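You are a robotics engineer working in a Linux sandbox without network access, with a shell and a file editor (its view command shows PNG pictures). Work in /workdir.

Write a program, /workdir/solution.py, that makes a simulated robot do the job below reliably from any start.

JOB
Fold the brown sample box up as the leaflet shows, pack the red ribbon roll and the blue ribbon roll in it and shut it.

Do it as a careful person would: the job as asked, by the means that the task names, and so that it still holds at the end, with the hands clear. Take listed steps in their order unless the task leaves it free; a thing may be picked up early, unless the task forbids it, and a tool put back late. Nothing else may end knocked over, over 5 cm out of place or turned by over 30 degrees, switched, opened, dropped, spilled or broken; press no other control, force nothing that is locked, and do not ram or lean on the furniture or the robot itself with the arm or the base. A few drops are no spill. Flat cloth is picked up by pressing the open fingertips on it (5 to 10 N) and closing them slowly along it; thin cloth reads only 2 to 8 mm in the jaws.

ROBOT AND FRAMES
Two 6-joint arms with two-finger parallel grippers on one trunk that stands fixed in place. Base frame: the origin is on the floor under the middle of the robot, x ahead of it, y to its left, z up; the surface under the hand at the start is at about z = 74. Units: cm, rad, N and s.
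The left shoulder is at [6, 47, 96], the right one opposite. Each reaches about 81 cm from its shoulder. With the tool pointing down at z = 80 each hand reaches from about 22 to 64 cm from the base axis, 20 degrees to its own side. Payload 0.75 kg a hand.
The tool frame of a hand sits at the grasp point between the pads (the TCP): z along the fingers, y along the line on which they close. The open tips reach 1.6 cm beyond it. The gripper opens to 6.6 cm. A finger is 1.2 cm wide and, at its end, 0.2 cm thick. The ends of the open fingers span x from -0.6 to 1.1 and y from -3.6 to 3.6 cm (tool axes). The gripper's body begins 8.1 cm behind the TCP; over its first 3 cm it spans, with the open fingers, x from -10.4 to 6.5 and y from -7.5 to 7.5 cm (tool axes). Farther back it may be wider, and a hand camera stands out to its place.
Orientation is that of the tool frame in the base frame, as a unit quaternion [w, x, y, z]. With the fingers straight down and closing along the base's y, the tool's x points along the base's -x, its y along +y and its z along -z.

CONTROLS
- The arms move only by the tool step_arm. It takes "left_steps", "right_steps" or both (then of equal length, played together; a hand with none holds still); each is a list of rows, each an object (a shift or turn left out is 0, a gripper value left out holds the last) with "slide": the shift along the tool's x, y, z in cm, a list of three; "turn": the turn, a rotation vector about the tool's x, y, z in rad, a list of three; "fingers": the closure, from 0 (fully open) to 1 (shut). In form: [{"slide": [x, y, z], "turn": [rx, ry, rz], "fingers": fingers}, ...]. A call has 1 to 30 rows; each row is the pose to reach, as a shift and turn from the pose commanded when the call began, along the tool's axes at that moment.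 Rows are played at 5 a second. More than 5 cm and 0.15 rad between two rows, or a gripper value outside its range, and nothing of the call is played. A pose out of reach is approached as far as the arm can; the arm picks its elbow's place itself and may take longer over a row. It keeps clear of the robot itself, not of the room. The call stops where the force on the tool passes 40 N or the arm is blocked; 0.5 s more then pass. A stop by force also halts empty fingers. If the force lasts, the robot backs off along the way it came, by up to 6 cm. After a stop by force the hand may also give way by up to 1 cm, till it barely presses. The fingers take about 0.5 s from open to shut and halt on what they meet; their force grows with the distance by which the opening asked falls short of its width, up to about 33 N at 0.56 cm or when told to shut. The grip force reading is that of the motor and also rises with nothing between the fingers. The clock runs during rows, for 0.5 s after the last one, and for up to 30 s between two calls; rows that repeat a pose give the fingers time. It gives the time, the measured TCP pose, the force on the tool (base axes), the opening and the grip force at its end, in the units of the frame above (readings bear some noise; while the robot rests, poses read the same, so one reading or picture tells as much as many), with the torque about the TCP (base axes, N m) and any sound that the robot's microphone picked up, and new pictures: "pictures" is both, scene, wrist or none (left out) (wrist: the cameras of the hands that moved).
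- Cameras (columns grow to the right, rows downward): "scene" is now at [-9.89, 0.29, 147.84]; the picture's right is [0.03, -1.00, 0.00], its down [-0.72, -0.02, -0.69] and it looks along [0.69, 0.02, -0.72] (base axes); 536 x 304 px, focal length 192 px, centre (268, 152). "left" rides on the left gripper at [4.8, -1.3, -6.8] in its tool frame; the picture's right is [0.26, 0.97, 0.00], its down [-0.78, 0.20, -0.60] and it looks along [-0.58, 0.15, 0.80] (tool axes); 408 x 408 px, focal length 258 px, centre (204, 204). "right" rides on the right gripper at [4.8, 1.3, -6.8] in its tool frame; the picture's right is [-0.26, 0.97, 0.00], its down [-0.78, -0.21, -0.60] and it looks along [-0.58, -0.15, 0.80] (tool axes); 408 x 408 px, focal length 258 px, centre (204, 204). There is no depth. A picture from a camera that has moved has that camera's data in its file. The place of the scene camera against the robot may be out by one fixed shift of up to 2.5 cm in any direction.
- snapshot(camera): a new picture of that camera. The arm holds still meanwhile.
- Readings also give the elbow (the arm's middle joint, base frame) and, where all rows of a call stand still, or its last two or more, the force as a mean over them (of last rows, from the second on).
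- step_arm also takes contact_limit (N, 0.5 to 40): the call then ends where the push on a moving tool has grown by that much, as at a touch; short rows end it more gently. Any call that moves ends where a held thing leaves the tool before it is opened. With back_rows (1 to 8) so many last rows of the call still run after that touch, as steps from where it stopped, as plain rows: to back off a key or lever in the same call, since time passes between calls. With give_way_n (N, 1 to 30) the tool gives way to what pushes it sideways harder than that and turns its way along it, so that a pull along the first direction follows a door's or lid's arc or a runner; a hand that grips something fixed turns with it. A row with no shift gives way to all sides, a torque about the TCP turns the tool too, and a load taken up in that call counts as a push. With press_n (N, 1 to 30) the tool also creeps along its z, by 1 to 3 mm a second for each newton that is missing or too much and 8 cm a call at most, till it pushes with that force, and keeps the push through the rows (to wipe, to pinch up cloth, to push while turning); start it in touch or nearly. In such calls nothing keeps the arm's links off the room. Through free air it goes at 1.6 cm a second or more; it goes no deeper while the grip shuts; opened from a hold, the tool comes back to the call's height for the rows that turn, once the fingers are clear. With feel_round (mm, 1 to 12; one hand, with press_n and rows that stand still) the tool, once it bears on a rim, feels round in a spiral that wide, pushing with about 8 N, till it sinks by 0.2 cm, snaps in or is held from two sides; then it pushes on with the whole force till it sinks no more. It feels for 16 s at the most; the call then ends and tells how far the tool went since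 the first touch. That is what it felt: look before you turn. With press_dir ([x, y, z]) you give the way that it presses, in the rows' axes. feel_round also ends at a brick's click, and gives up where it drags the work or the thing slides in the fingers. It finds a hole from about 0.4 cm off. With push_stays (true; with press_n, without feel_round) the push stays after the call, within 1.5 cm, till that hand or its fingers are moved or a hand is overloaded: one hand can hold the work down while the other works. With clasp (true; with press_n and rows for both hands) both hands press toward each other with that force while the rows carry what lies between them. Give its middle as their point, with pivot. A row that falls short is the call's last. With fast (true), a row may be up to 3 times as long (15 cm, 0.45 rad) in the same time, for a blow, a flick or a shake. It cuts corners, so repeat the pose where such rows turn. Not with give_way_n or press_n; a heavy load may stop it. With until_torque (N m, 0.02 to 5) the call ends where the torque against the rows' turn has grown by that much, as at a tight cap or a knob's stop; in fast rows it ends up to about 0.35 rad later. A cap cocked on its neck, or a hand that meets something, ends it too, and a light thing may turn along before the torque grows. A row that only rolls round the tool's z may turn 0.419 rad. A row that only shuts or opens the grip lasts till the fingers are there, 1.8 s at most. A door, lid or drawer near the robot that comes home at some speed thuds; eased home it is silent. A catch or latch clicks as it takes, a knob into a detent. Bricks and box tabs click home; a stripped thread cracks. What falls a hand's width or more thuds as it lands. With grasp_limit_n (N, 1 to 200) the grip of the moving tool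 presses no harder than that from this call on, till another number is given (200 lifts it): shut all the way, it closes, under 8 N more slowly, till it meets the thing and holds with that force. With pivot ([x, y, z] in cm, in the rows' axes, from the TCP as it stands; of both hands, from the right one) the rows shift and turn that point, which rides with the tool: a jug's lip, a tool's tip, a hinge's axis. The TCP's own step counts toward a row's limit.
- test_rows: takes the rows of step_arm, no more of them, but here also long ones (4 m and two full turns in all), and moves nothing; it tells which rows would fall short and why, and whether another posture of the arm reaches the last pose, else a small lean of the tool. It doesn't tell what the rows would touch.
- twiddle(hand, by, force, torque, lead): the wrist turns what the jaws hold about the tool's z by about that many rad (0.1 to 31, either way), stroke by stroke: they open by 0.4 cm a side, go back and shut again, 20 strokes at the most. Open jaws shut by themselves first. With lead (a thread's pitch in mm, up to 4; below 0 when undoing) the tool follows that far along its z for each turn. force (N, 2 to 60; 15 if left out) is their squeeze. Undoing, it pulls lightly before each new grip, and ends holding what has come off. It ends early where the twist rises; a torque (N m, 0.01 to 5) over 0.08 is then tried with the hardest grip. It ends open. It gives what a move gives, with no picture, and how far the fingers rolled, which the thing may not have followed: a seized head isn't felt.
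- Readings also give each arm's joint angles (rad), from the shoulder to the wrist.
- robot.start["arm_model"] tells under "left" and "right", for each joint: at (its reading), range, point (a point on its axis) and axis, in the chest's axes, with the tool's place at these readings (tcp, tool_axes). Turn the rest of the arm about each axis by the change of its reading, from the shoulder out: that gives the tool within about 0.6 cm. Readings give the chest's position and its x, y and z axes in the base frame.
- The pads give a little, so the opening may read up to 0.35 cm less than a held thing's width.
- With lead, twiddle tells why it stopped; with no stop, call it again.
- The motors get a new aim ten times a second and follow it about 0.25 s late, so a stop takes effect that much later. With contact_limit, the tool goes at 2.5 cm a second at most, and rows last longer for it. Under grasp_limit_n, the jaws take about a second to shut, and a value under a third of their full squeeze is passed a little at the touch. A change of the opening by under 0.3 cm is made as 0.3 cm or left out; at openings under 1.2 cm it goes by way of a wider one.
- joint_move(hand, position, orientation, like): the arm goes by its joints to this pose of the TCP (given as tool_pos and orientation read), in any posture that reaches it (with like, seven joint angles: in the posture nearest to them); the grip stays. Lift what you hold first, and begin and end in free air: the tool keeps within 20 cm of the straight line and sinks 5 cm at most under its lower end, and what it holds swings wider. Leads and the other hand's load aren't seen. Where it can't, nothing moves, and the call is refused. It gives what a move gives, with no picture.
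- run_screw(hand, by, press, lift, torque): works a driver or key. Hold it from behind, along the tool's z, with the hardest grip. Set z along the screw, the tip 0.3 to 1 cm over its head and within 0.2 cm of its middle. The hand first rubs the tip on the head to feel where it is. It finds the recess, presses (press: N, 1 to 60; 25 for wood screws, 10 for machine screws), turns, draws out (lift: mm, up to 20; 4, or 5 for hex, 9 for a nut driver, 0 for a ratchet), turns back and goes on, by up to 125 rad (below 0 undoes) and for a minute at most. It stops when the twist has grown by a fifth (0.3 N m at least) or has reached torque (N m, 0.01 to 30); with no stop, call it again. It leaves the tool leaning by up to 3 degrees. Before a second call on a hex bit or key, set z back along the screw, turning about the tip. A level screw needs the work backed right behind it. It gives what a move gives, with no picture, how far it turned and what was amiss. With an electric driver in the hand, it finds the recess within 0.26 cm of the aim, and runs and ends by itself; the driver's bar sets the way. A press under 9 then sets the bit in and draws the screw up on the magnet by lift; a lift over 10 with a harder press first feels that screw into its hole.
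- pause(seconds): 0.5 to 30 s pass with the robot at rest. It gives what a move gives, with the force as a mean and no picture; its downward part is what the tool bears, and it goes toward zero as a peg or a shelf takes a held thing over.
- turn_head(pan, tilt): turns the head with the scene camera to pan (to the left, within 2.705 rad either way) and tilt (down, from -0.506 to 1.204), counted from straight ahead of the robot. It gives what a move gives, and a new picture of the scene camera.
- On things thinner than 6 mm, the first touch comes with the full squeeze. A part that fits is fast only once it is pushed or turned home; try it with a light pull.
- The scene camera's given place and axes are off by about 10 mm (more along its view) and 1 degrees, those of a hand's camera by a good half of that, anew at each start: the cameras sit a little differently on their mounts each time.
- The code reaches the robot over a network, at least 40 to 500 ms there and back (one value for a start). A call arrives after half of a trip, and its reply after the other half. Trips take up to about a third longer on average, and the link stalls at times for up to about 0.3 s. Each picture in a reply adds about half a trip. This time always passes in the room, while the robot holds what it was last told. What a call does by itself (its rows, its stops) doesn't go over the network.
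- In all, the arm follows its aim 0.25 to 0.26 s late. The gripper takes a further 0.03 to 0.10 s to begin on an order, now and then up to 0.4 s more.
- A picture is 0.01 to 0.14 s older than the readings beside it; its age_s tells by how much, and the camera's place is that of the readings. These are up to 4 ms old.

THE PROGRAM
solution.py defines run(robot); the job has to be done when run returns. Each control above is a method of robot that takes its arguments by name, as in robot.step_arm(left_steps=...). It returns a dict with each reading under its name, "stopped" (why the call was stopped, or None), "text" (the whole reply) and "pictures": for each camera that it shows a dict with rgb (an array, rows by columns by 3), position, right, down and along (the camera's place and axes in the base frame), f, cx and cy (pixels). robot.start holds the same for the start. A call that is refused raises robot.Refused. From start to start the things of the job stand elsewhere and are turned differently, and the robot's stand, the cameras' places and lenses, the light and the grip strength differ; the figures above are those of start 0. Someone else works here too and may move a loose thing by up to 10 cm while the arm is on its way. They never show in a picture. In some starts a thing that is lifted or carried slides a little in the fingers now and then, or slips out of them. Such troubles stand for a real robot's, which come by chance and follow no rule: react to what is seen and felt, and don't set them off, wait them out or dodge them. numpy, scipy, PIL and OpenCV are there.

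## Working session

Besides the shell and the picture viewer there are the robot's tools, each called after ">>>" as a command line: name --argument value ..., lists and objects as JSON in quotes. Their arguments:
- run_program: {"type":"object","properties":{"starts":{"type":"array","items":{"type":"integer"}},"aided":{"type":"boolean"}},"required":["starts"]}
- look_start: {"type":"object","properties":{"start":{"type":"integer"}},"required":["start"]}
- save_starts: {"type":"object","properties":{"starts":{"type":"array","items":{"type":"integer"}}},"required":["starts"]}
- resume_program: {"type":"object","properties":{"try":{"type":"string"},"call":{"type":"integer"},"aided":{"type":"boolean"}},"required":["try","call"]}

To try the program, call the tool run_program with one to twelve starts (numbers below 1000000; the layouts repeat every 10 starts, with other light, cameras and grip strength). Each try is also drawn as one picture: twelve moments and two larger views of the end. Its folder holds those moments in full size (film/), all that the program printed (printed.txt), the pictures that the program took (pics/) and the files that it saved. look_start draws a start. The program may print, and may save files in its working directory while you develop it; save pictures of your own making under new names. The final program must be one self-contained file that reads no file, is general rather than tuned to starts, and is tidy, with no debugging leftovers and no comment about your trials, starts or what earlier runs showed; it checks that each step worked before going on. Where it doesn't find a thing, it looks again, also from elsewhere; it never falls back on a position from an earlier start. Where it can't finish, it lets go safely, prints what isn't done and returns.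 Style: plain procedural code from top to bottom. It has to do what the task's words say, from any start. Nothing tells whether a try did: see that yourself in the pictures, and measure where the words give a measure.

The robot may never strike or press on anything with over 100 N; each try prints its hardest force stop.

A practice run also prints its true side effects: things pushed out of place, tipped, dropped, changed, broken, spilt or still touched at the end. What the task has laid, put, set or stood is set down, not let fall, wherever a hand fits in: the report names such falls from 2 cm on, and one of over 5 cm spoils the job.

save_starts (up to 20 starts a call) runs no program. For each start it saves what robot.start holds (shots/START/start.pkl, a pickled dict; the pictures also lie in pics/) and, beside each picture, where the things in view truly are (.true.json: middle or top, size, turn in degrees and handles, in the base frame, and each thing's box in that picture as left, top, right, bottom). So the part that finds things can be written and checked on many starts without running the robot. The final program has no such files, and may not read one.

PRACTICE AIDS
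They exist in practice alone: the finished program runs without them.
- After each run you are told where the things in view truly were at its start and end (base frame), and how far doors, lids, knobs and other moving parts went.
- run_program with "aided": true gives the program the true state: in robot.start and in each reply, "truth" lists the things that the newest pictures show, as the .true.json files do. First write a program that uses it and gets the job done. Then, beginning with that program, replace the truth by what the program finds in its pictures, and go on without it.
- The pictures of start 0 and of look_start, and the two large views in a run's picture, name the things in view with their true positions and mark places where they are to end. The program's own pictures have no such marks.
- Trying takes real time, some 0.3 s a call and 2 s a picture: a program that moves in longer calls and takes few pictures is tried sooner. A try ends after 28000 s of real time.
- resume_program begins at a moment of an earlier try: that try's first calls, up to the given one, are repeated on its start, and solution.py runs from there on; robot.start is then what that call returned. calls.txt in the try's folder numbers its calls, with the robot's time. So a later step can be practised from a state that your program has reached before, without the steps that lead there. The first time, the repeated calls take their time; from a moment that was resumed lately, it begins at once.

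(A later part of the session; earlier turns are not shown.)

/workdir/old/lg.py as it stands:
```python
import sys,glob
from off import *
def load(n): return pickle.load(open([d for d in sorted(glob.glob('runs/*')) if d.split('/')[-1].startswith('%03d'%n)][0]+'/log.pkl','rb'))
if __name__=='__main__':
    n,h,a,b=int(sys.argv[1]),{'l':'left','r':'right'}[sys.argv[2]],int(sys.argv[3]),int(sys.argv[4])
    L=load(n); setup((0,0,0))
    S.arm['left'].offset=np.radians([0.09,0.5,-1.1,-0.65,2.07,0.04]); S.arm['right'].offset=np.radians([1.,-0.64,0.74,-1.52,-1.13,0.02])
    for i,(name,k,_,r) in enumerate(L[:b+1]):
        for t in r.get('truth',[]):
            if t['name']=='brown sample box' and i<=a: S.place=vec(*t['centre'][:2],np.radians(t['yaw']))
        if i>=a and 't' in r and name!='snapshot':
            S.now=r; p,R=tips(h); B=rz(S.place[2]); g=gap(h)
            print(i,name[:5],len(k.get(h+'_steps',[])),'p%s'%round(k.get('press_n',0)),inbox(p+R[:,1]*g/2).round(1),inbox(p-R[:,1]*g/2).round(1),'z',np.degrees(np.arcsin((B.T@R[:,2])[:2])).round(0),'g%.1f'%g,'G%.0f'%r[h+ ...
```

View /workdir/runs/076_start36/film.png

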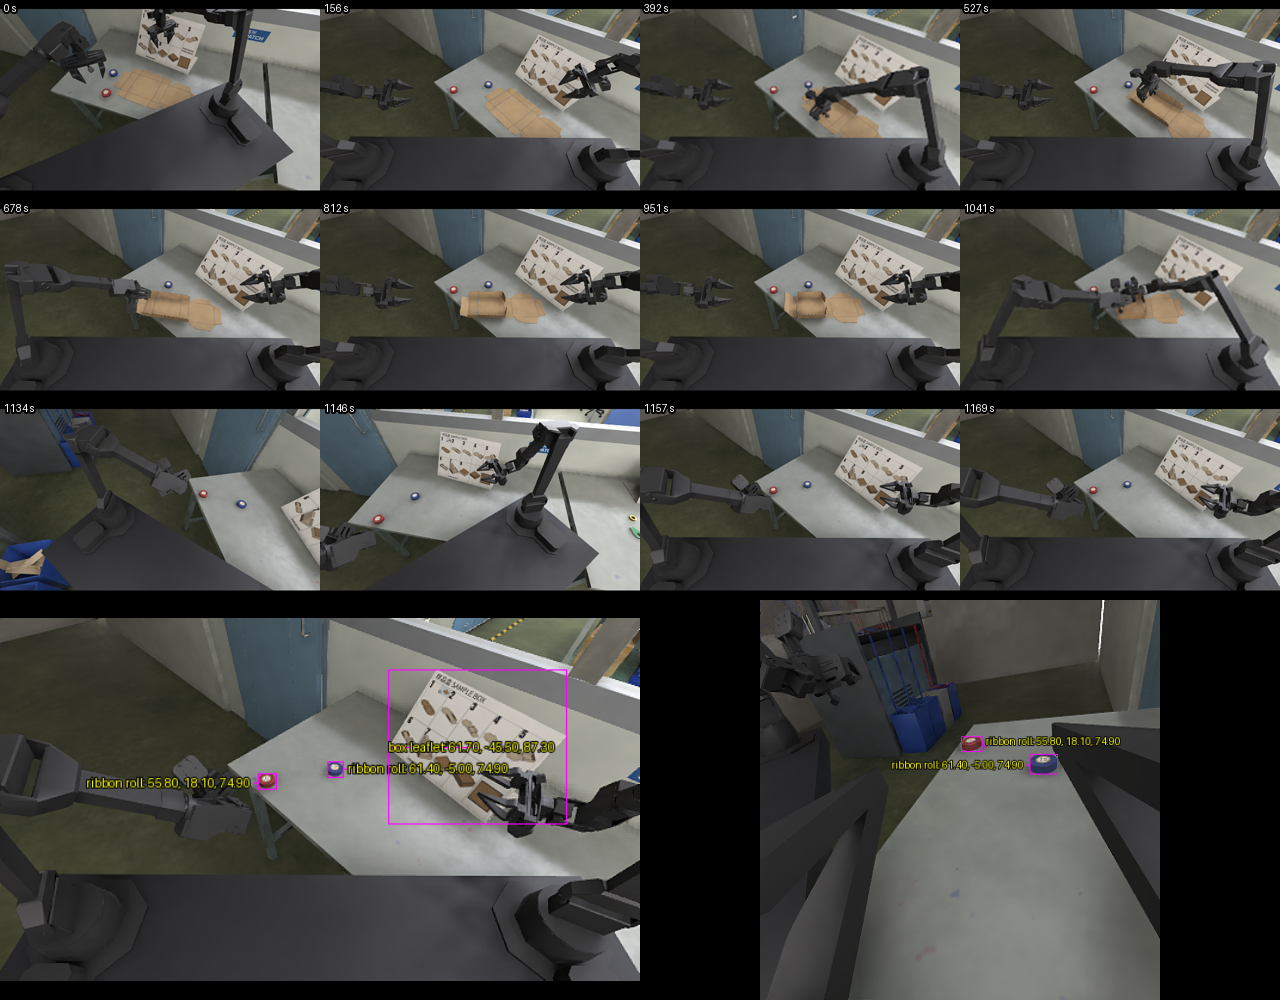

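```bash
cd /workdir; cat front.py; cat m6.py; cat lg.py; ls runs/076_start36/pics | tail -20; ls runs/076_start32/pics | tail -42
```

```text
# ---------------------------------------------------------------- work with one hand holding the floor down

FRONT = 'front wall', 'wall top', 'inner wall'
ENDS = {1: 'back', -1: 'front'}


def finger_points(sides):
    """The edges of the fingers on these sides (+1, -1) of the tool's y, from the middle of the pad's end."""
    return np.array([(x, y * (.21 + .43 * d), -d) for d in np.arange(0, 6.1, .5)
                     for x in (-.49 - .36 * d, .49 + .22 * d) for y in (0, *sides)])


def girth(R, normal, along, extent, sides=(1, -1)):
    """How far the fingers stand out from their tip towards a panel that reaches so far along them."""
    points = finger_points(sides) @ R.T
    return (points[points @ along <= extent] @ normal).max()


def spot(name, angles, x, y, z=CARD / 2):
    """A point of a panel, given on the flat blank, and the panel's axes, with these creases changed."""
    R, p = panel_frames(S.place, {**S.angles, **dict(angles)})[name]
    return p + R @ vec(x, y, z), R


def plan_hold(h, end):
    """Shut fingers on the floor, leaning away from the end of the box that is worked on."""
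    point, obstacles, choices = at(0, -4.5 * end, CARD), work_balls(), []
    for side in range(-60, 61, 20):
        for lean, R in leanings(h, point, (20, 32), range(0, 360, 30), side):
            margin = comfort(h, [(point, R)], 0, obstacles)
            if margin > 0:
                balls = arm_balls(h, solve(h, point, R), 0)
                into = ((balls[:, :3] - at(0, 0)) @ way(0, end) + balls[:, 3]).max()
                choices.append(option(min(margin, 1), max(into + 3, 0) / 8 + lean / 400, h=h, pose=(point, R), balls=balls))
    return best_of(choices)


def plan_end(end):
    """The hold that leaves the other hand most room for all that is to be done at that end."""
    choices = []
    for h in HANDS:
        hold = plan_hold(h, end)
        hold.score, jobs = hold.margin, [(plan_ear, side, end) for side in SIDES if S.angles[ear_name(side, end)] < 60]
        for planner, *arguments in jobs + [(plan_break,), (plan_front,)] * (end < 0):
            if hold.margin > -1:
                depend(hold, planner(hold, *arguments))
        choices.append(hold)
    return best_of(choices)


def held(planner, *arguments):
    """Have one hand hold the floor down as this planner has it, unless it does so already."""
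    if S.hold is None or S.hold.kind != (planner, arguments):
        if S.hold:
            let_up()
            look()
        hold = arrange(planner, *arguments)
        approach(hold.h, *hold.pose, 0)
        bear_down(hold.h, PIN)
        nudge(hold.h, press=PIN, hold=2, push_stays=True)
        hold.kind, S.hold, S.busy = (planner, arguments), hold, {hold.h}
        look()
        if S.hold is None:
            raise Upset
    return S.hold


def let_up():
    if S.hold:
        h, S.hold = S.hold.h, None
        home = unit((S.arm[h].shoulder - tips(h)[0]) * (1, 1, 0))
        slide(h, -.05 * (PIN - 6) * home, 6, 3, hold=1)
        lift(h, 9)
        S.busy = set()


def push_along(plan, back):
    """Come down at the first pose, go through the others, ease off to one of them and rise."""
    h = feasible(plan).h
    approach(h, *plan.poses[0], plan.gaps[0], stop=0)
    for k in range(1, len(plan.poses)):
        if strive(h, *plan.poses[k], plan.gaps[k], 3 if k == len(plan.poses) - 1 else 1, 2) > 1.8:
            break
    for k in range(k - 1, back - 1 if k > back else -1, -1):
        follow(h, [plan.poses[k]], .8, gaps=plan.gaps[k])
    follow(h, [(plan.poses[k][0] + 9 * UP, plan.poses[k][1])], 1.5)


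# ---------------------------------------------------------------- the ears

def ear_name(side, end):
    return '%s %s ear' % (SIDES[side], ENDS[end])


def plan_ear(hold, side, end):
    """One pad pushes the ear round, low down: pushed high up, the side would tip in and ground it."""
    name = ear_name(side, end)
    h, obstacles, choices = OTHER[hold.h], work_balls(), []
    angles = np.linspace(S.angles[name], 156 if end > 0 else 168, 9)
    spots = [spot(name, {name: angle}, 8.9 * side, 12.2 * end) for angle in angles]
    for lean in (15, 25, 35):
        for first, last in ((14, -22), (14, -8), (6, -22), (6, -8), (0, -15)):
            for flip in (1, -1):
                poses, gaps, high = [], [], 0
                for k, (point, panel) in enumerate(spots):
                    tilt = np.interp(angles[k], (30, 130), (first, last))
                    R = about(way(-end, 0), lean) @ about(way(0, side), tilt) @ frame(-UP, way(side * flip, 0))
                    normal, along = panel[:, 2], side * panel[:, 0]
                    off = girth(R, normal, along, 3.5, [flip])
                    high = max(high, (off - girth(R, normal, along, .8, [flip])) * (1 if angles[k] < 60 else .4))
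                    opening = np.interp(angles[k], (75, 115), (3, 0))
                    finger = point - normal * (off + CARD / 2 + 1.2 * (k == 0))
                    finger[2] = max(finger[2], TABLE + 1.1)
                    poses.append((finger - flip * R[:, 1] * opening / 2, R))
                    gaps.append(opening)
                choices.append(option(comfort(h, poses[::2], 2, obstacles, hold.balls), high + lean / 400,
                                      h=h, poses=poses, gaps=gaps, back=np.abs(angles - 72).argmin()))
    return best_of(choices)


def fold_ear(side, end):
    plan = plan_ear(held(plan_end, end), side, end)
    S.expected = {ear_name(side, end): 82}
    push_along(plan, plan.back)


# ---------------------------------------------------------------- the front wall

# Front wall, wall top and inner wall as they go over, with the hand's lean and opening.
ROLL_OVER = [(80, 0, 52, -45, 6), (90, 5, 60, -42, 6.5), (90, 15, 80, -36, 6.5), (90, 35, 90, -28, 5.6),
             (90, 55, 95, -18, 4), (90, 70, 98, -8, 2.2), (90, 85, 95, 0, 1.2)]


def plan_break(hold):
    """Take the inner wall by its faces and lift the front wall by it."""
    h, obstacles, choices = OTHER[hold.h], work_balls(FRONT), []
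    first = S.angles['front wall']
    states = [(first, 0, max(40 - first, S.angles['inner wall'])), (max(first, 20), 0, 36), (max(first, 42), 0, 22),
              (65, 0, 10), (86, 0, -4), (48, 0, 38)]
    spots = [spot('inner wall', zip(FRONT, state), 0, -16.3) for state in states]
    for tilt in range(-20, 31, 10):
        for flip in (1, -1):
            poses = [(point, about(way(0, 1), tilt) @ frame(R[:, 1], flip * R[:, 2])) for point, R in spots]
            choices.append(option(comfort(h, poses, 3, obstacles, hold.balls), (tilt / 60) ** 2, h=h, poses=poses))
    return best_of(choices)


def raise_front():
    plan = feasible(plan_break(held(plan_end, -1)))
    h, (tip, R) = plan.h, plan.poses[0]
    arrive(h, tip - 8 * R[:, 2] + 2 * UP, R)
    S.expected = {'front wall': 42, 'inner wall': 24}
    follow(h, [(tip - 4 * R[:, 2], R), (tip, R)], 1.2, gaps=4.5)
    nudge(h, gaps=0, hold=4, grasp_limit_n=200)
    for pose in plan.poses[1:-1]:
        strive(h, *pose, 0, 2, 2.5)
    tip, R = plan.poses[-1]
    follow(h, [(tip, R)], 1)
    nudge(h, gaps=4, hold=2)
    follow(h, [(tip - 4 * R[:, 2], R), (tip - 8 * R[:, 2] + 2 * UP, R)], 1.5)


def plan_seat(h, other):
    """Shut fingers laid across the top of the front wall from inside the box."""
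    obstacles, choices = work_balls(FRONT), []
    for x in (-4, -2.5, 2.5, 4):
        for swing_by in (-30, -15, 0, 15, 30):
            for lean in (62, 67):
                for turn in (0, 180):
                    R = about(UP, swing_by) @ about(way(-1, 0), lean) @ frame(-UP, about(UP, turn) @ way(0, 1))
                    under = finger_points((1, -1)) @ R.T
                    under = under[np.abs(under @ way(0, 1) - 1.5) < .5]
                    tip = at(x, -7.6, 5.6) - 1.5 * way(0, 1) - under[:, 2].min() * UP
                    margin = comfort(h, [(tip, R), (tip + 4 * UP, R)], 0, obstacles, other)
                    choices.append(option(margin, abs(swing_by) / 100 + abs(lean - 67) / 30, h=h, pose=(tip, R)))
    return best_of(choices)


def plan_front(hold):
    """One finger pushes the inner wall up, over and down; the other comes down outside the front wall."""
    h, now = OTHER[hold.h], vec(*(S.angles[name] for name in FRONT), -45, 0)
    path = [np.r_[np.maximum(state[:3], np.minimum(now[:3], (0, 55, 70))), state[3:]] for state in ROLL_OVER]
    path = [now, now, (now + path[0]) / 2] + path
    points = [spot('inner wall', zip(FRONT, state), 0, -16.4 if k < 3 else -16.9, -2.5 if k == 0 else -.2)[0]
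              for k, state in enumerate(path)]
    obstacles, choices = work_balls(FRONT), []
    inward, axis = way(0, 1), way(-1, 0)
    for flip in (1, -1):
        rolls, seats = [], []
        for tilt in range(-20, 31, 10):
            R = about(inward, tilt) @ frame(-UP, flip * inward)
            poses = [astride(point, R, -inward, axis, *state[3:]) for point, state in zip(points, path)]
            rolls.append(option(comfort(h, poses, 2, obstacles, hold.balls), (tilt / 90) ** 2,
                                h=h, poses=poses, gaps=[state[4] for state in path]))
        for x, tilt in ((3, 28), (3, 18), (-3, -12), (-3, -22)):
            pose = at(x, -7.75, 2.3), about(inward, tilt) @ frame(-UP, flip * inward)
            clasp = option(comfort(h, [pose], 1.5, obstacles, hold.balls))
            if clasp.margin > 0:
                seats.append(plan_seat(hold.h, arm_balls(h, solve(h, *pose), 1.5)))
                seats[-1].clasp = pose
                depend(seats[-1], clasp)
        plan = best_of(rolls)
        plan.seat = depend(plan, best_of(seats))
        choices.append(plan)
    return best_of(choices)


def press_ridge(h, tip, R):
    strive(h, tip + .9 * UP, R, 0, 2, 1.5)
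    for force in (5, 12, 19, 26, 26):
        slide(h, (tip - tips(h)[0]) * (1.3, 1.3, 0) + .25 * way(0, 1) * (force > 5), force, 3, hold=2 + 3 * (force == 5))


def ease_off(h):
    slide(h, -.5 * way(0, 1), 5, 3, hold=2)
    lift(h, 1.2)


def roll_over():
    """Roll the inner wall over. Its top is creased with the jaws loose, then the tabs are pressed into their slots."""
    plan = feasible(plan_front(held(plan_end, -1)))
    jaws, h, (tip, R), clasp = plan.h, plan.seat.h, plan.seat.pose, plan.seat.clasp
    approach(jaws, *plan.poses[0], 0, stop=0)
    S.expected, S.clicks = dict(zip(FRONT, (90, 88, 92))), 0
    for pose, opening in zip(plan.poses[1:], plan.gaps[1:]):
        strive(jaws, *pose, opening, 2, 2, grasp_limit_n=200)
    follow(jaws, [clasp], 1, 4, 1.7)
    strive(jaws, *clasp, 1.7, 3, 2)
    let_up()
    goto(h, tip + 6 * UP, R)
    press_ridge(h, tip, R)
    for _ in range(3):
        ease_off(h)
        nudge(jaws, gaps=0, hold=4, grasp_limit_n=200)
        if gap(jaws) < .5:      # the wall isn't between them
            raise Upset
        nudge(jaws, gaps=0, hold=3, grasp_limit_n=5)
        ridge = tip + way(0, 1) * ((tips(jaws)[0] - at(0, -7.8)) @ way(0, 1))
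        press_ridge(h, ridge, R)
        if S.clicks >= 2:
            break
    nudge(jaws, gaps=3, hold=2)
    slide(h, (ridge - tips(h)[0]) * (1.3, 1.3, 0) + .25 * way(0, 1), 26, 3, hold=6)
    ease_off(h)
    follow(h, [(ridge + 7 * UP, R)])
    follow(jaws, [(clasp[0] - 9 * clasp[1][:, 2], clasp[1])], 1.5)
from lg import *
# both hands + truth angles: m6.py RUN_START a b KEYS
d=folder(sys.argv[1]); a,b=int(sys.argv[2]),int(sys.argv[3]); last_state(d,a); B=rz(S.place[2]).T; K=sys.argv[4].split(',')
f=lambda v,n=1:' '.join('%.*f'%(n,x) for x in v)
for i,name,k,r in load(d):
    if a<=i<=b and 't' in r and name!='pause':
        S.now=r; T={SHORT.get(t['name'].replace('brown sample box','').strip(),t['name'].replace('brown sample box','').strip()):t for t in r.get('truth',[])}
        h=k.get('hand') or ('left' if 'left_steps' in k else 'right'); bx=T.get('')
        print(i,h[0],'p%d'%k.get('press_n',0),'[%s] g%.1f F[%s]'%(f(inbox(tips(h)[0])),gap(h),f(B@vec(*r[h+'_force']),0)),'box[%s]'%f(inbox(vec(*bx['centre']))) if bx else '',*['%s=%.0f'%(n,T[n]['now']) for n in K if n in T],'STOP' if r.get('stopped') else '',r.get('heard') or '')
import sys,glob
from off import *
def folder(tag):
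    a,*b=tag.split('_'); return [d for d in sorted(glob.glob('runs/%03d_*'%int(a))) if not b or d.endswith('start'+b[0])][0].split('/')[-1]
def load(d): return pickle.load(open('runs/%s/log.pkl'%d,'rb'))
def last_state(d,a):
    ns=sorted(int(f.split('_')[-1][:-4]) for f in glob.glob('runs/%s/st_*.pkl'%d)); n=max([n for n in ns if n<=a] or ns[:1]); restore(d,n); return n
if __name__=='__main__':
    d=folder(sys.argv[1]); a,b=int(sys.argv[2]),int(sys.argv[3]); last_state(d,a)
    for i,name,k,r in load(d):
        if a<i<=b and 't' in r and name in('step_arm','joint_move'):
            h=k.get('hand') or ('left' if 'left_steps' in k else 'right')
            S.now=r; p,R=tips(h); B=rz(S.place[2]); g=gap(h)
            print(i,h[0],len(k.get(h+'_steps',[])),'p%s'%round(k.get('press_n',0)),*([inbox(p).round(1)] if g<.3 else [inbox(p+R[:,1]*g/2).round(1),inbox(p-R[:,1]*g/2).round(1)]),'z',np.degrees(np.arcsin((B.T@R[:,2])[:2])).round(0),'g%.1f'%g,'F',(B.T@vec(*r[h+'_force'])).round(0),*(['M',(B.T@vec(*r[h+'_moment']))[:2].round(2)] if len(sys.argv)>4 else []),'STOP' if r.get('stopped') else '')
799_scene.json
799_scene.png
800_left.json
800_left.png
801_right.json
801_right.png
802_scene.json
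802_scene.png
803_scene.json
803_scene.png
807_scene.json
807_scene.png
808_left.json
808_left.png
809_right.json
809_right.png
810_scene.json
810_scene.png
811_scene.json
811_scene.png
896_scene.json
896_scene.png
902_scene.json
902_scene.png
903_left.json
903_left.png
904_right.json
904_right.png
906_scene.json
906_scene.png
916_scene.json
916_scene.png
917_left.json
917_left.png
918_right.json
918_right.png
920_scene.json
920_scene.png
945_scene.json
945_scene.png
946_left.json
946_left.png
947_right.json
947_right.png
949_scene.json
949_scene.png
969_scene.json
969_scene.png
970_left.json
970_left.png
971_right.json
971_right.png
973_scene.json
973_scene.png
993_scene.json
993_scene.png
994_left.json
994_left.png
995_right.json
995_right.png
997_scene.json
997_scene.png
```

```bash
cd /workdir; python3 m6.py 76_36 660 742 FW,WT,IW; ls runs/076_start36/film
```

```text
660 r p23 [0.1 4.3 0.4] g0.0 F[-0 4 25] box[-0.2 -0.3 0.1] FW=37 WT=1  
664 l p0 [0.2 -16.6 13.0] g6.6 F[5 -4 2] box[-0.2 -0.3 0.1] FW=37 WT=1 IW=18  
665 l p0 [-0.0 -16.4 13.0] g0.0 F[2 -1 3] box[-0.2 -0.4 0.1] FW=37 WT=1 IW=18  
666 l p0 [0.2 -16.6 4.0] g0.0 F[5 -4 3] box[-0.2 -0.4 0.1] FW=37 WT=1 IW=18  
667 l p0 [-0.0 -14.8 5.5] g0.0 F[-0 -2 -5] box[-0.2 -0.4 0.1] FW=37 WT=1 IW=18  
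668 l p0 [-0.3 -12.9 6.3] g3.0 F[5 -6 2] box[-0.3 -0.4 0.1] FW=60 WT=2 IW=19  
669 l p0 [-0.3 -12.8 6.4] g3.0 F[5 -6 2] box[-0.3 -0.4 0.1] FW=61 WT=2 IW=19  
670 l p0 [-0.2 -9.9 6.0] g6.0 F[5 -8 4] box[-0.3 -0.4 0.1] FW=88 WT=4 IW=22  
671 l p0 [-0.2 -8.3 5.3] g6.3 F[6 -9 5] box[-0.3 -0.4 0.1] FW=94 WT=13 IW=35  
672 l p0 [-0.2 -7.7 4.3] g6.3 F[6 -8 7] box[-0.3 -0.4 0.1] FW=95 WT=36 IW=39  
673 l p0 [-0.3 -7.3 4.6] g5.5 F[12 -18 20] box[-0.3 -0.4 0.1] FW=96 WT=40 IW=40  
674 l p0 [-0.6 -7.0 4.5] g5.6 F[8 -15 29] box[-0.3 -0.3 0.1] FW=95 WT=43 IW=37  
675 l p0 [-0.5 -6.5 5.0] g4.0 F[14 -18 32] box[-0.3 -0.3 0.1] FW=95 WT=44 IW=38  
676 l p0 [-0.5 -6.5 4.9] g4.1 F[1 1 24] box[-0.3 -0.3 0.1] FW=95 WT=45 IW=39  
677 l p0 [-0.5 -6.4 5.3] g3.2 F[12 -14 31] box[-0.3 -0.3 0.1] FW=94 WT=29 IW=62  
678 l p0 [-0.5 -6.5 5.2] g3.2 F[13 -16 31] box[-0.3 -0.3 0.1] FW=94 WT=27 IW=65  
679 l p0 [-0.6 -6.4 5.5] g3.0 F[11 -15 31] box[-0.3 -0.3 0.1] FW=94 WT=27 IW=65  
680 l p0 [-0.6 -6.5 5.4] g3.0 F[10 -12 32] box[-0.3 -0.3 0.1] FW=94 WT=28 IW=66  
681 l p0 [-0.0 -7.6 6.0] g1.7 F[-11 7 13] box[-0.3 -0.3 0.1] FW=88 WT=40 IW=55  
682 l p0 [-0.0 -7.3 5.7] g1.8 F[-6 5 35] box[-0.3 -0.4 0.1] FW=91 WT=43 IW=54  
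683 l p0 [0.0 -7.3 5.8] g1.8 F[-13 9 20] box[-0.3 -0.4 0.1] FW=91 WT=43 IW=54  
684 l p0 [0.2 -7.4 5.8] g1.8 F[-10 2 18] box[-0.3 -0.4 0.1] FW=91 WT=43 IW=55  
685 r p6 [0.0 4.3 0.4] g0.0 F[4 4 9] box[-0.3 -0.4 0.1] FW=91 WT=43 IW=55  
686 r p0 [0.6 4.9 7.1] g0.0 F[0 -1 -4] box[-0.2 -0.4 0.1] FW=91 WT=44 IW=56  
687 r p0 [0.6 4.9 7.1] g0.0 F[1 1 -4] box[-0.1 -0.4 0.1] FW=91 WT=44 IW=56  
688 r p0 [-4.0 -9.4 11.8] g0.0 F[6 5 4] box[-0.1 -0.4 0.1] FW=91 WT=44 IW=57  
689 r p0 [-4.0 -9.4 6.7] g0.0 F[7 4 4] box[0.0 -0.4 0.1] FW=91 WT=45 IW=57  
690 r p5 [-4.1 -9.4 5.7] g0.0 F[9 8 10] box[0.0 -0.4 0.1] FW=90 WT=46 IW=57  
691 r p12 [-4.0 -9.5 5.7] g0.0 F[6 8 13] box[0.0 -0.4 0.1] FW=90 WT=48 IW=57  
692 r p19 [-4.1 -9.6 5.8] g0.0 F[8 6 19] box[0.0 -0.4 0.1] FW=88 WT=54 IW=55  
693 r p26 [-4.1 -9.7 5.7] g0.0 F[8 5 25] box[0.0 -0.4 0.1] FW=86 WT=64 IW=45  
694 r p26 [-4.0 -9.7 5.6] g0.0 F[-1 -2 26] box[0.0 -0.4 0.1] FW=86 WT=66 IW=42  
695 r p5 [-4.1 -9.6 5.7] g0.0 F[-5 -7 11] box[0.0 -0.4 0.1] FW=87 WT=67 IW=41  
696 r p0 [-3.8 -9.3 5.6] g0.0 F[-7 -9 6] box[0.2 -0.3 0.1] FW=89 WT=65 IW=41  
697 r p0 [-3.8 -9.2 5.7] g0.0 F[-2 -1 4] box[0.3 -0.3 0.1] FW=90 WT=64 IW=42  
698 l p0 [0.9 -7.5 5.4] g1.4 F[-6 -3 22] box[0.3 -0.3 0.1] FW=90 WT=61 IW=47  
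699 l p0 [0.9 -7.5 5.4] g1.4 F[-6 -2 22] box[0.3 -0.3 0.1] FW=91 WT=61 IW=47  
700 r p0 [-3.8 -8.6 6.1] g0.0 F[-2 -3 -5] box[0.3 -0.3 0.1] FW=91 WT=61 IW=47  
701 r p0 [-3.9 -8.7 6.6] g0.0 F[-5 -5 -5] box[0.3 -0.3 0.1] FW=91 WT=61 IW=47  
702 r p5 [-4.1 -8.7 5.6] g0.0 F[7 4 4] box[0.3 -0.3 0.1] FW=91 WT=62 IW=47  
703 r p12 [-4.2 -8.9 5.6] g0.0 F[11 11 14] box[0.3 -0.3 0.1] FW=89 WT=64 IW=46  
704 r p19 [-4.1 -9.0 5.5] g0.0 F[7 8 19] box[0.3 -0.3 0.2] FW=88 WT=69 IW=41  
705 r p26 [-4.2 -9.0 5.4] g0.0 F[5 6 25] box[0.3 -0.3 0.2] FW=87 WT=73 IW=36  
706 r p26 [-4.2 -9.1 5.5] g0.0 F[3 3 27] box[0.3 -0.3 0.1] FW=87 WT=75 IW=34  
707 r p5 [-4.1 -9.0 5.4] g0.0 F[-5 -6 10] box[0.3 -0.3 0.1] FW=87 WT=76 IW=32  
708 r p0 [-4.0 -8.8 5.6] g0.0 F[-9 -8 5] box[0.4 -0.2 0.1] FW=89 WT=74 IW=32  
709 r p0 [-4.0 -8.7 5.6] g0.0 F[-0 -0 4] box[0.5 -0.2 0.1] FW=89 WT=71 IW=38  
710 l p0 [1.2 -7.5 5.4] g1.3 F[-3 -5 20] box[0.5 -0.2 0.1] FW=90 WT=66 IW=46  
711 l p0 [1.2 -7.5 5.4] g1.3 F[-6 1 24] box[0.5 -0.2 0.1] FW=90 WT=66 IW=46  
712 r p0 [-4.1 -8.7 6.5] g0.0 F[-0 1 -5] box[0.5 -0.2 0.1] FW=90 WT=66 IW=46  
713 r p5 [-4.2 -9.1 5.8] g0.0 F[7 5 6] box[0.5 -0.2 0.1] FW=90 WT=66 IW=46  
714 r p12 [-4.1 -9.2 5.6] g0.0 F[7 5 15] box[0.5 -0.2 0.1] FW=90 WT=66 IW=46  
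715 r p19 [-4.1 -9.1 5.6] g0.0 F[0 -3 16] box[0.5 -0.2 0.1] FW=90 WT=66 IW=46  
716 r p26 [-4.1 -9.3 5.7] g0.0 F[6 -0 28] box[0.5 -0.1 0.1] FW=90 WT=66 IW=46  
717 r p26 [-4.0 -9.1 5.8] g0.0 F[-3 -8 28] box[0.5 -0.1 0.1] FW=90 WT=67 IW=46  
718 r p5 [-3.8 -9.0 5.7] g0.0 F[-8 -12 13] box[0.7 -0.0 0.1] FW=90 WT=68 IW=44  
719 r p0 [-3.5 -8.6 5.6] g0.0 F[-8 -11 7] box[0.9 0.2 0.1] FW=90 WT=68 IW=45  
720 r p0 [-3.5 -8.6 5.6] g0.0 F[1 -0 5] box[1.0 0.1 0.1] FW=90 WT=68 IW=46  
721 l p0 [1.6 -7.2 5.5] g0.8 F[-4 1 24] box[0.9 0.3 0.1] FW=90 WT=68 IW=68  
722 l p0 [1.6 -7.2 5.5] g1.0 F[-3 -7 22] box[0.9 0.3 0.1] FW=90 WT=69 IW=61  
723 r p0 [-3.6 -8.5 5.8] g0.0 F[4 1 -6] box[0.9 0.3 0.2] FW=90 WT=70 IW=60  
724 r p0 [-3.8 -8.7 6.9] g0.0 F[1 -1 -5] box[0.9 0.3 0.2] FW=90 WT=70 IW=59  
725 r p5 [-4.1 -9.0 7.1] g0.0 F[11 6 9] box[0.8 0.3 0.1] FW=90 WT=71 IW=58  
726 r p12 [-3.7 -8.6 5.6] g0.0 F[4 1 4] box[0.7 0.3 0.1] FW=90 WT=70 IW=57  
727 r p19 [-3.7 -8.9 5.4] g0.0 F[15 9 19] box[0.5 0.3 0.1] FW=87 WT=76 IW=51  
728 r p26 [-3.8 -8.9 5.5] g0.0 F[16 12 26] box[0.3 0.3 0.1] FW=87 WT=78 IW=47  
729 r p26 [-3.8 -9.0 5.5] g0.0 F[15 5 28] box[0.2 0.3 0.1] FW=87 WT=78 IW=46  
730 l p0 [3.5 -7.3 2.9] g3.0 F[-4 4 4] box[0.0 0.2 0.1] FW=89 WT=90 IW=72  
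731 r p26 [-4.1 -8.8 5.4] g0.0 F[12 1 31] box[-0.1 0.2 0.1] FW=89 WT=91 IW=71  
732 r p5 [-4.0 -8.8 5.4] g0.0 F[-1 -10 11] box[0.0 0.3 0.1] FW=89 WT=91 IW=71  
733 r p0 [-3.8 -8.5 5.3] g0.0 F[-4 -12 5] box[0.1 0.4 0.1] FW=89 WT=91 IW=71  
734 r p0 [-3.8 -8.5 5.3] g0.0 F[6 4 4] box[0.1 -0.2 0.1] FW=88 WT=88 IW=66  
735 r p0 [-4.0 -8.3 12.5] g0.0 F[-8 -4 -4] box[0.2 -0.8 0.1] FW=88 WT=84 IW=62  
736 l p0 [7.2 -7.9 10.2] g3.0 F[-1 5 -3] box[3.3 -2.3 6.0] FW=88 WT=82 IW=62  
737 r p0 [9.9 29.4 25.0] g0.0 F[-5 1 -1] box[3.4 -2.3 6.1] FW=88 WT=82 IW=61  
738 r p0 [10.0 29.4 25.0] g6.6 F[-6 1 -1] box[3.4 -2.3 6.1] FW=88 WT=82 IW=61  
739 l p0 [7.0 -37.5 23.1] g3.0 F[-5 0 -1] box[15.6 -53.6 -67.4]  thud
740 l p0 [7.1 -37.5 23.1] g6.5 F[1 0 3] box[15.6 -53.6 -67.4]  
00_0s.png
01_156s.png
02_392s.png
03_527s.png
04_678s.png
05_812s.png
06_951s.png
07_1041s.png
08_1134s.png
09_1146s.png
10_1157s.png
11_1169s.png
```

```bash
cd /workdir; python3 m6.py 76_32 1180 1222 BW,LID,FL; ls runs/076_start32/film; ls runs/076_start32/pics | sort -n | tail -40 | grep png
```

```text
1181 l p0 [0.2 -11.7 12.8] g6.6 F[7 -3 0] box[-0.1 1.1 0.1] LID=8 FL=53  
1183 l p0 [0.1 -8.7 3.7] g5.0 F[7 -3 3] box[-0.1 1.1 0.1] BW=28 FL=53  
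1184 r p0 [0.1 31.2 11.9] g6.6 F[-2 2 2] box[-0.1 1.1 0.1] LID=8 FL=53  
1185 r p0 [-0.0 24.2 3.9] g4.9 F[4 2 3] box[-0.1 1.1 0.1] BW=28 LID=8 FL=53  
1186 r p0 [-0.3 19.9 9.4] g6.5 F[1 2 -5] box[-0.2 1.0 0.1] BW=44 LID=11 FL=53  
1187 r p0 [-0.2 15.1 11.9] g6.5 F[1 2 -6] box[-0.1 1.0 0.1] BW=62 LID=14 FL=53  
1188 r p0 [0.0 12.6 8.0] g6.5 F[4 5 4] box[-0.1 1.0 0.1] BW=68 LID=15  
1189 r p0 [-0.1 9.9 6.9] g6.5 F[3 5 5] box[-0.1 1.0 0.1] BW=82 LID=16  
1190 r p0 [-0.1 8.5 7.0] g6.5 F[4 5 4] box[-0.1 1.0 0.1] BW=90 LID=16  
1191 r p0 [-0.4 7.4 7.0] g6.5 F[5 8 4] box[-0.2 0.9 0.1] BW=90 LID=23  
1192 r p0 [-0.4 7.3 6.9] g6.5 F[-3 1 -1] box[-0.2 0.9 0.1] BW=90 LID=24  
1193 r p0 [-0.3 6.8 6.8] g6.5 F[1 4 -5] box[-0.2 0.9 0.3] BW=90 LID=37  
1194 r p0 [-0.3 6.1 6.2] g6.5 F[1 5 -4] box[-0.2 0.7 0.1] BW=90 LID=53 FL=53  
1195 l p0 [0.2 -15.8 7.8] g5.0 F[-8 3 -4] box[0.0 0.2 0.1] BW=90 LID=50  
1196 l p0 [0.1 -1.5 19.6] g5.0 F[11 -11 -3] box[0.0 -0.0 0.1] BW=90 LID=47 FL=53  
1197 l p0 [-0.0 -1.9 18.2] g5.0 F[-14 13 2] box[0.1 -0.1 0.1] BW=90 LID=47 FL=53  
1198 l p0 [0.1 -4.1 15.4] g5.0 F[-11 10 1] box[0.1 -0.1 0.1] BW=90 LID=47 FL=59  
1199 l p0 [-0.0 -5.4 12.8] g4.7 F[-9 7 -1] box[0.1 -0.1 0.1] BW=90 LID=54 FL=75  
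1200 l p0 [-0.2 -5.7 11.6] g4.4 F[-1 1 4] box[0.0 -0.0 0.1] BW=90 LID=58 FL=79  
1201 l p0 [-0.3 -5.6 11.3] g4.1 F[-8 7 -2] box[0.0 0.1 0.1] BW=90 LID=60 FL=87  
1202 l p0 [-0.2 -5.5 10.9] g3.8 F[-9 6 -1] box[0.0 0.1 0.1] BW=90 LID=60 FL=98  
1203 l p0 [-0.1 -5.7 10.0] g3.2 F[-9 4 -2] box[0.0 0.1 0.1] BW=90 LID=64 FL=108  
1204 l p0 [0.0 -6.1 8.1] g3.2 F[-1 -0 4] box[0.1 0.1 0.1] BW=90 LID=71 FL=110  
1205 l p0 [-0.0 -6.3 6.6] g3.3 F[-1 -1 3] box[0.1 0.1 0.1] BW=90 LID=78 FL=110  
1206 l p0 [-0.1 -6.7 6.7] g3.3 F[7 -6 2] box[0.0 -0.0 0.1] BW=89 LID=81 FL=95  
1207 l p0 [0.1 -11.5 15.9] g3.3 F[-9 6 -1] box[0.1 -0.7 0.1] BW=79 LID=59 FL=65  
1208 r p0 [0.1 11.4 15.7] g6.5 F[-5 -5 -4] box[0.2 -0.9 0.1] BW=51 LID=46 FL=65  
1209 r p0 [0.1 11.5 25.6] g6.5 F[1 0 -4] box[0.2 -0.9 0.1] LID=46 FL=65  
1210 r p0 [1.6 36.2 25.1] g6.5 F[-7 -0 -1] box[0.2 -0.9 0.1] LID=46 FL=65  
1211 l p0 [12.0 -29.9 23.0] g3.3 F[-5 -0 -2] box[0.2 -0.9 0.1] BW=51 LID=46 FL=65  
1212 l p0 [12.0 -29.9 23.1] g6.6 F[-2 0 -1] box[0.2 -0.9 0.1] BW=51 LID=46 FL=65  
1217 l p0 [11.9 -30.0 23.0] g6.6 F[-5 -3 -2] box[0.2 -0.9 0.1] BW=51 LID=46 FL=65  
1222 r p0 [1.7 36.2 25.1] g6.5 F[-3 -0 -1] box[0.2 -0.9 0.1] BW=51 LID=46 FL=65  
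00_0s.png
01_696s.png
02_1176s.png
03_1457s.png
04_1691s.png
05_1779s.png
06_1949s.png
07_2043s.png
08_2129s.png
09_2139s.png
10_2151s.png
11_2160s.png
1254_scene.png
1255_left.png
1256_right.png
1257_scene.png
1258_scene.png
1260_scene.png
1261_left.png
1262_right.png
1263_scene.png
1264_scene.png
1266_scene.png
1267_left.png
1268_right.png
1269_scene.png
1270_scene.png
1272_scene.png
1273_left.png
1274_right.png
1275_scene.png
1276_scene.png
```

```bash
cd /workdir; for s in 30 31 33 34 35 37 38 39; do echo == $s; sed -n '/lift_lid/,$p' runs/076_start$s/dev.txt | cut -c1-150; done
```

```text
== 30
1058 lift_lid
1058 carry [40.   -8.    2.97]
1072 look t1927 (40.0 -7.8 170) e(0.1 -0.1 -1) LBE=76/79 RBE=72/77 RW=101/96 FL=74/80 cpu1
1083 look t1948 (40.6 -9.1 170) e(-0.0 -0.3 -1) RW=101/96 cpu1
1101 look t1985 (40.7 -9.5 170) e(-0.1 -0.3 -1) LBE=80/83 RBE=77/83 WT=90/83 IW=90/96 BW=32/30 LID=11/14 RW=101/96 FL=48/49 cpu1
1110 look t1998 (40.2 -8.5 171) e(0.0 -0.2 -0) RBE=82/82 WT=90/83 RW=101/96 cpu1
1110 move_roll red
1135 look t2039 (40.3 -8.5 171) e(0.1 -0.1 -0) WT=90/83 RW=101/96 cpu1
1135 move_roll blue
1160 look t2077 (40.3 -8.5 171) e(0.1 -0.1 -0) WT=90/83 IW=90/96 RW=101/96 cpu1
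1160 tuck_lid
1198 look t2155 (40.3 -7.4 172) e(0.0 -0.3 -1) LBE=79/89 RBE=79/89 WT=90/82 IW=90/97 BW=85/86 LID=95/80 RW=101/96 FL=60/92 cpu4
1198 press_lid
1213 look t2190 (40.3 -7.5 172) e(0.1 -0.3 -1) WT=90/82 IW=90/97 LID=90/92 RW=101/96 FL=65/87 cpu4
1213 end real 1079
== 31
1011 lift_lid
1011 carry [40.    0.    3.14]
1024 look t1494 (39.9 0.0 180) e(0.1 0.5 0) FL=59/65 cpu1
1035 look t1510 (40.5 -1.1 180) e(0.1 0.4 0) cpu1
1053 look t1542 (40.7 -1.5 180) e(0.2 0.6 1) LBE=73/82 RBE=78/82 WT=90/77 IW=90/102 BW=27/29 LID=18/17 FL=46/48 cpu1
1062 look t1552 (40.1 -0.7 180) e(0.1 0.5 1) LBE=80/82 RBE=83/82 WT=90/77 IW=90/102 cpu1
1062 move_roll red
1086 look t1585 (40.1 -0.7 180) e(0.1 0.5 1) RBE=86/82 WT=90/77 IW=90/102 cpu1
1086 move_roll blue
1110 look t1617 (40.1 -0.7 181) e(0.1 0.5 2) WT=90/77 IW=90/102 cpu1
1110 tuck_lid
1147 look t1681 (39.6 -0.1 180) e(0.1 0.4 1) LBE=82/89 RBE=80/89 WT=90/77 IW=90/102 BW=87/86 LID=82/83 FL=123/92 cpu5
1147 press_lid
1162 look t1710 (39.6 -0.2 180) e(0.1 0.4 1) RBE=80/90 WT=90/77 IW=90/102 LID=93/93 FL=64/86 cpu6
1162 end real 934
== 33
1154 lift_lid
1154 carry [40.    0.    3.14]
1167 look t1850 (39.9 0.1 181) e(0.1 0.2 1) RBE=72/77 FL=66/74 cpu1
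1178 look t1867 (40.4 -1.2 181) e(0.1 -0.2 1) LBE=75/75 RBE=72/77 FL=75 cpu1
1178   score 0.5 margin 0.5 right
1196 look t1902 (40.4 -1.5 180) e(0.0 0.2 1) LBE=79/81 RBE=80/81 WT=90/78 IW=90/101 BW=25/26 LID=17/17 FL=46/49 cpu2
1205 look t1913 (40.0 -0.6 180) e(0.1 0.2 0) WT=90/78 IW=90/101 cpu1
1205 move_roll red
1229 look t1949 (40.0 -0.7 180) e(0.0 0.1 0) RBE=86/81 WT=90/78 IW=90/101 cpu1
1229 move_roll blue
1253 look t1984 (40.0 -0.7 180) e(0.0 0.1 0) RBE=87/81 WT=90/78 IW=90/101 cpu2
1253 tuck_lid
1293 look t2056 (39.6 -0.3 181) e(-0.0 0.1 -0) LBE=80/89 RBE=79/89 WT=90/78 IW=90/101 BW=86/87 LID=85/84 FL=123/92 cpu5
1293 press_lid
1308 look t2088 (39.7 -0.4 181) e(0.1 0.1 -0) RBE=72 WT=90/78 IW=90/101 LID=94/94 FL=124/86 cpu4
1308 end real 1085
== 34
1013 lift_lid
1013 carry [40.    0.    3.31]
1026 look t1550 (39.8 0.3 190) e(0.2 -0.4 -1) FL=74/79 cpu2
1037 look t1565 (40.5 -0.9 190) e(0.3 -0.8 -1) LBE=75/75 FL=79/79 cpu1
1055 look t1597 (40.6 -1.3 189) e(0.2 -0.7 -1) LBE=79/81 RBE=78/81 WT=90/76 IW=90/103 BW=26/26 LID=19/19 FL=46/49 cpu1
1064 look t1608 (40.1 -0.3 189) e(0.2 -0.5 -1) WT=90/76 IW=90/103 cpu2
1064 move_roll red
1088 look t1641 (40.1 -0.3 189) e(0.2 -0.5 -1) WT=90/76 IW=90/103 cpu1
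1088 move_roll blue
1112 look t1674 (40.1 -0.3 189) e(0.2 -0.5 -1) WT=90/76 IW=90/103 cpu1
1112 tuck_lid
1148 look t1741 (40.0 0.6 190) e(0.3 -0.5 -1) LBE=79/89 RBE=79/89 WT=90/76 IW=90/103 BW=86/86 LID=80/80 FL=108/92 cpu5
1148 press_lid
1163 look t1771 (40.0 0.6 190) e(0.3 -0.5 -1) WT=90/76 IW=90/103 LID=90/93 FL=71/87 cpu6
1163 end real 947
== 35
925 lift_lid
925 carry [40.    0.    3.14]
939 look t1557 (39.9 -0.0 180) e(0.3 -0.3 -0) RBE=73/78 FL=64/75 cpu1
950 look t1575 (40.4 -1.2 180) e(0.3 -0.7 -0) FL=70 cpu1
968 look t1612 (40.5 -1.5 179) e(0.3 -0.6 -1) LBE=82/82 RBE=85/82 WT=90/81 IW=90/98 BW=25/29 LID=18/14 FL=47/50 cpu2
977 look t1623 (40.2 -0.8 180) e(0.3 -0.4 -0) RBE=86/82 WT=90/81 IW=90/98 BW=23/27 LID=18/13 cpu1
977 move_roll red
1002 look t1663 (40.2 -0.8 180) e(0.3 -0.3 -0) RBE=87/82 WT=90/81 IW=90/98 BW=22/27 LID=18/13 cpu1
1002 move_roll blue
1026 look t1699 (40.2 -0.9 180) e(0.3 -0.4 -0) WT=90/81 IW=90/98 BW=23/27 LID=18/13 cpu1
1026 tuck_lid
1062 look t1771 (39.9 1.0 180) e(0.3 -0.3 -0) LBE=90/86 RBE=79/86 WT=90/81 IW=90/98 BW=43/50 LID=53/45 FL=57/60 cpu4
1062 tuck_lid
1095 look t1831 (39.7 2.0 179) e(0.3 -0.5 -1) LBE=81/89 RBE=79/89 WT=90/81 IW=90/98 BW=87/87 LID=83/84 FL=117/92 cpu5
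1095 press_lid
1110 look t1864 (39.7 2.1 179) e(0.3 -0.4 -1) RBE=78/90 WT=90/81 IW=90/98 LID=94/94 FL=60/86 cpu5
1110 end real 973
== 37
1067 lift_lid
1067 carry [40.    0.    3.14]
1080 look t1809 (40.0 -0.1 180) e(0.0 -0.1 -0) RBE=71/78 FL=56/61 cpu1
1091 look t1827 (40.7 -1.3 180) e(-0.0 -0.5 -0) RBE=71/78 FL=60/61 cpu1
1109 look t1864 (40.8 -1.8 179) e(0.0 -0.6 0) LBE=83/82 RBE=85/82 WT=90/81 IW=90/98 BW=27/28 LID=14/13 FL=46/50 cpu2
1118 look t1876 (40.3 -0.8 180) e(-0.1 -0.2 -0) WT=90/81 IW=90/98 cpu1
1118 move_roll red
1142 look t1914 (40.3 -0.8 180) e(-0.1 -0.2 -0) WT=90/81 IW=90/98 cpu1
1142 move_roll blue
1166 look t1950 (40.3 -0.8 180) e(-0.1 -0.2 -0) WT=90/81 IW=90/98 cpu1
1166 tuck_lid
1204 look t2024 (40.3 -0.1 180) e(-0.1 -0.3 -0) LBE=79/89 RBE=80/89 WT=90/81 IW=90/98 BW=86/86 LID=82/82 FL=117/92 cpu6
1204 press_lid
1219 look t2058 (40.4 -0.1 180) e(0.0 -0.3 -0) RBE=79/90 WT=90/81 IW=90/98 LID=93/93 FL=64/86 cpu4
1219 end real 1056
== 38
997 lift_lid
997 carry [40.    0.    3.31]
1010 look t1866 (39.8 -0.3 189) e(-0.2 0.4 0) FL=73/78 cpu1
1021 look t1886 (40.6 -1.8 189) e(-0.3 0.0 1) LBE=78/78 RBE=81/79 FL=79/78 cpu1
1039 look t1926 (40.9 -2.1 189) e(-0.2 0.1 1) LBE=84/82 RBE=89/82 WT=90/85 IW=90/94 BW=29/28 LID=12/12 FL=48/50 cpu2
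1048 look t1940 (40.2 -0.9 190) e(-0.2 0.4 1) RBE=86/82 WT=90/85 IW=90/94 BW=25/26 cpu1
1048 move_roll red
1072 look t1982 (40.2 -0.9 190) e(-0.2 0.4 1) WT=90/85 IW=90/94 cpu1
1072 move_roll blue
1096 look t2024 (40.2 -1.0 190) e(-0.2 0.3 1) WT=90/85 IW=90/94 cpu2
1096 tuck_lid
1133 look t2097 (39.2 0.6 189) e(-0.3 0.4 0) LBE=80/86 RBE=81/86 WT=90/85 IW=90/94 BW=49/51 LID=47/46 FL=56/62 cpu4
1133 tuck_lid
1166 look t2163 (39.0 1.6 189) e(-0.2 0.4 0) LBE=79/89 RBE=78/89 WT=90/85 IW=90/94 BW=85/86 LID=84/83 FL=117/92 cpu3
1166 press_lid
1181 look t2198 (39.0 1.5 190) e(0.0 0.0 0) WT=90/85 IW=90/94 LID=91/93 FL=68/86 cpu5
1181 end real 1101
== 39
996 lift_lid
996 carry [40.    0.    3.31]
1009 look t1886 (40.0 -0.1 190) e(0.1 0.6 1) cpu1
1020 look t1907 (40.7 -1.5 190) e(0.1 0.3 1) FL=81/80 cpu1
1038 look t1946 (40.9 -1.9 190) e(0.1 0.4 2) LBE=84/82 RBE=81/82 WT=90/84 IW=90/96 BW=29/28 LID=13/14 FL=52/50 cpu1
1047 look t1960 (40.2 -0.6 190) e(0.1 0.8 1) RBE=78/82 WT=90/84 IW=90/96 BW=25/26 FL=49/50 cpu1
1047 move_roll red
1071 look t2003 (40.2 -0.6 190) e(0.1 0.8 1) RBE=82/82 WT=90/84 IW=90/96 cpu1
1071 move_roll blue
1095 look t2044 (40.2 -0.6 190) e(0.1 0.8 1) WT=90/84 IW=90/96 cpu1
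1095 tuck_lid
1132 look t2122 (39.6 0.5 189) e(0.1 0.8 1) LBE=79/89 RBE=78/89 WT=90/84 IW=90/96 BW=86/86 LID=83/82 FL=115/92 cpu4
1132 press_lid
1147 look t2158 (39.6 0.4 189) e(0.1 0.7 1) WT=90/83 IW=90/96 LID=90/94 FL=69/86 cpu4
1147 end real 1041
```

```bash
cd /workdir; cat off.py; cat rv.py; grep -n "roll_over" -A3 runs/076_start30/dev.txt
```

```text
# offline planner checks
import sys,pickle
exec(open('solution.py').read().split('def test():')[0])
MODEL={'left': {'at': [0.52255, -0.24312, 0.0, 1.9628, 0.00017, 1.4392, 0.51924], 'range': [[-3.05433, 3.05433], [-1.81514, 1.22173], [0.0, 0.0], [0.03491, 3.10669], [-3.05433, 3.05433], [-1.8326, 2.19911], [-3.05433, 3.05433]], 'point': [[6.0, 47.0, -4.8], [6.0, 47.0, 0.0], [6.0, 47.0, 0.0], [4.75, 47.72, 30.55], [21.89, 37.85, 27.59], [30.46, 32.91, 26.1], [30.3, 33.0, 15.63]], 'axis': [[0.0, 0.0, -1.0], [0.4992, 0.8665, 0.0], [0.0, 0.0, 0.0], [0.4992, 0.8665, 0.0], [-0.8569, 0.4936, 0.1483], [0.4991, 0.8665, -0.0002], [0.015, -0.0084, 0.9999]], 'slides': [False, False, False, False, False, False, False], 'tcp': [30.17, 33.08, 6.13], 'tool_axes': [[-0.9999, 0.0025, 0.0142], [0.0026, 1.0, 0.0084], [-0.0142, 0.0084, -0.9999]]}, 'right': {'at': [-0.36739, 0.10577, 0.0, 1.87797, -0.00052, 1.18525, -0.36477], 'range': [[-3.05433, 3.05433], [-1.81514, 1.22173], [0.0, 0.0], [0.03491, 3.10669], [-3.05433, 3.05433], [-1.8326, 2.19911], [-3.05433, 3.05433]], 'point': [[6.0, -47.0, -4.81], [6.0, -47.0, 0.0], [6.0, -47.0, 0.0], [14.48, -50.26, 29.2], [31.58, -56.84, 21.18], [40.13, -60.13, 17.16], [39.86, -60.04, 6.69]], 'axis': [[0.0, 0.0, 1.0], [0.3591, 0.9333, 0.0], [0.0, 0.0, 0.0], [0.3591, 0.9333, 0.0], [0.8548, -0.329, -0.4013], [0.3589, 0.9334, -0.0005], [-0.0258, 0.0094, -0.9996]], 'slides': [False, False, False, False,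 False, False, False], 'tcp': [39.62, -59.95, -2.8], 'tool_axes': [[-0.9997, 0.0031, 0.025], [0.0033, 1.0, 0.0093], [-0.025, 0.0094, -0.9996]]}}
def setup(place,angles={},rolls={}):
    S.now={'chest position':[0,0,96]}
    S.arm={h:read_arm(MODEL[h]) for h in HANDS}
    S.angles={n:0. for n in PANELS if n!='floor'}; S.rolls=rolls
    L={v:k for k,v in SHORT.items()}
    S.angles.update({L[k]:v for k,v in angles.items()}); S.place=vec(place[0],place[1],np.radians(place[2])); S.elbow_room=np.full(CHART,50.); S.footing=np.full(CHART,50.); S.loose=set()
def state(d,n):
    restore(d,n)
def why(h,poses,opening,obstacles,other=None):
    for pose in poses:
        q=solve(h,*pose)
        if q is None: print('  none'); continue
        b=arm_balls(h,q,opening)
        print('  q',q.round(2),'ease %.1f room %.1f obst %.1f other %.1f'%(10*ease(h,q),room_gap(b),ball_gap(b[b[:,3]>1.85],obstacles),9 if other is None else ball_gap(b,other)-1))
# re-view a look: rv.py RUN_START N HINGE
from lg import *
def views_at(d,n,L=None):
    L=L or load(d); restore(d,n); views=[]
    last=[r for i,_,k,r in L if i<=n and 't' in r and 'left_joint angles' in r][-1]
    for i,name,k,r in L:
        if n-3<i<=n and name=='snapshot':
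            S.now=last; views.append(digest(k['camera'],r['pictures'][k['camera']]))
    T={}
    for i,name,k,r in L:
        if n-4<i<=n:
            for t in r.get('truth',[]): T[t['name'].replace('brown sample box','').strip()]=t
    return views,T
def draw(views,state,f='v/a.png',sc=2):
    ims=[]
    for v in views:
        im=np.ascontiguousarray(np.clip(v.rgb*150,0,255).astype(np.uint8)[...,::-1]); e=visible_edges(v,stacked_frames(state))
        x0,y0=np.maximum(e.uv.min(0)-20,0).astype(int); x1,y1=(e.uv.max(0)+20).astype(int); k=sc*2 if v.camera=='scene' else sc
        im=cv2.resize(im,None,fx=k,fy=k,interpolation=cv2.INTER_CUBIC)
        for uv,o in zip(e.uv,e.outer): cv2.circle(im,tuple(((uv+.5)*k).astype(int)),1,(0,255,0) if o else (255,0,255),-1)
        ims.append(im[y0*k:y1*k,x0*k:x1*k])
    H=max(i.shape[0] for i in ims); cv2.imwrite(f,np.hstack([np.pad(i,((0,H-i.shape[0]),(0,4),(0,0))) for i in ims]))
if __name__=='__main__':
    d=folder(sys.argv[1]); n=int(sys.argv[2]); name={v:k for k,v in SHORT.items()}[sys.argv[3]]
    views,T=views_at(d,n); st=box_state(); k=3+HINGES.index(name); print('fit',st[k],'true',T.get(name,{}).get('now'))
    for v in views:
        a=np.array([agreement([v],np.r_[st[:k],x,st[k+1:]]) for x in range(0,121,8)]); print(v.camera,(a-a.max()).round(0))
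    draw(views,st)
57:612 roll_over
58-623 look t1091 (40.8 -8.2 180) e(-0.1 -0.3 -0) RS=88/85 LFE=78/84 RFE=76/84 cpu1
59-665 HEARD click, click
60-681 look t1189 (40.1 -8.6 182) e(-0.1 -0.3 -0) LS=88/90 RS=92/90 LFE=80/90 RFE=82/90 FW=85/89 WT=63/93 IW=64/87 cpu4
```

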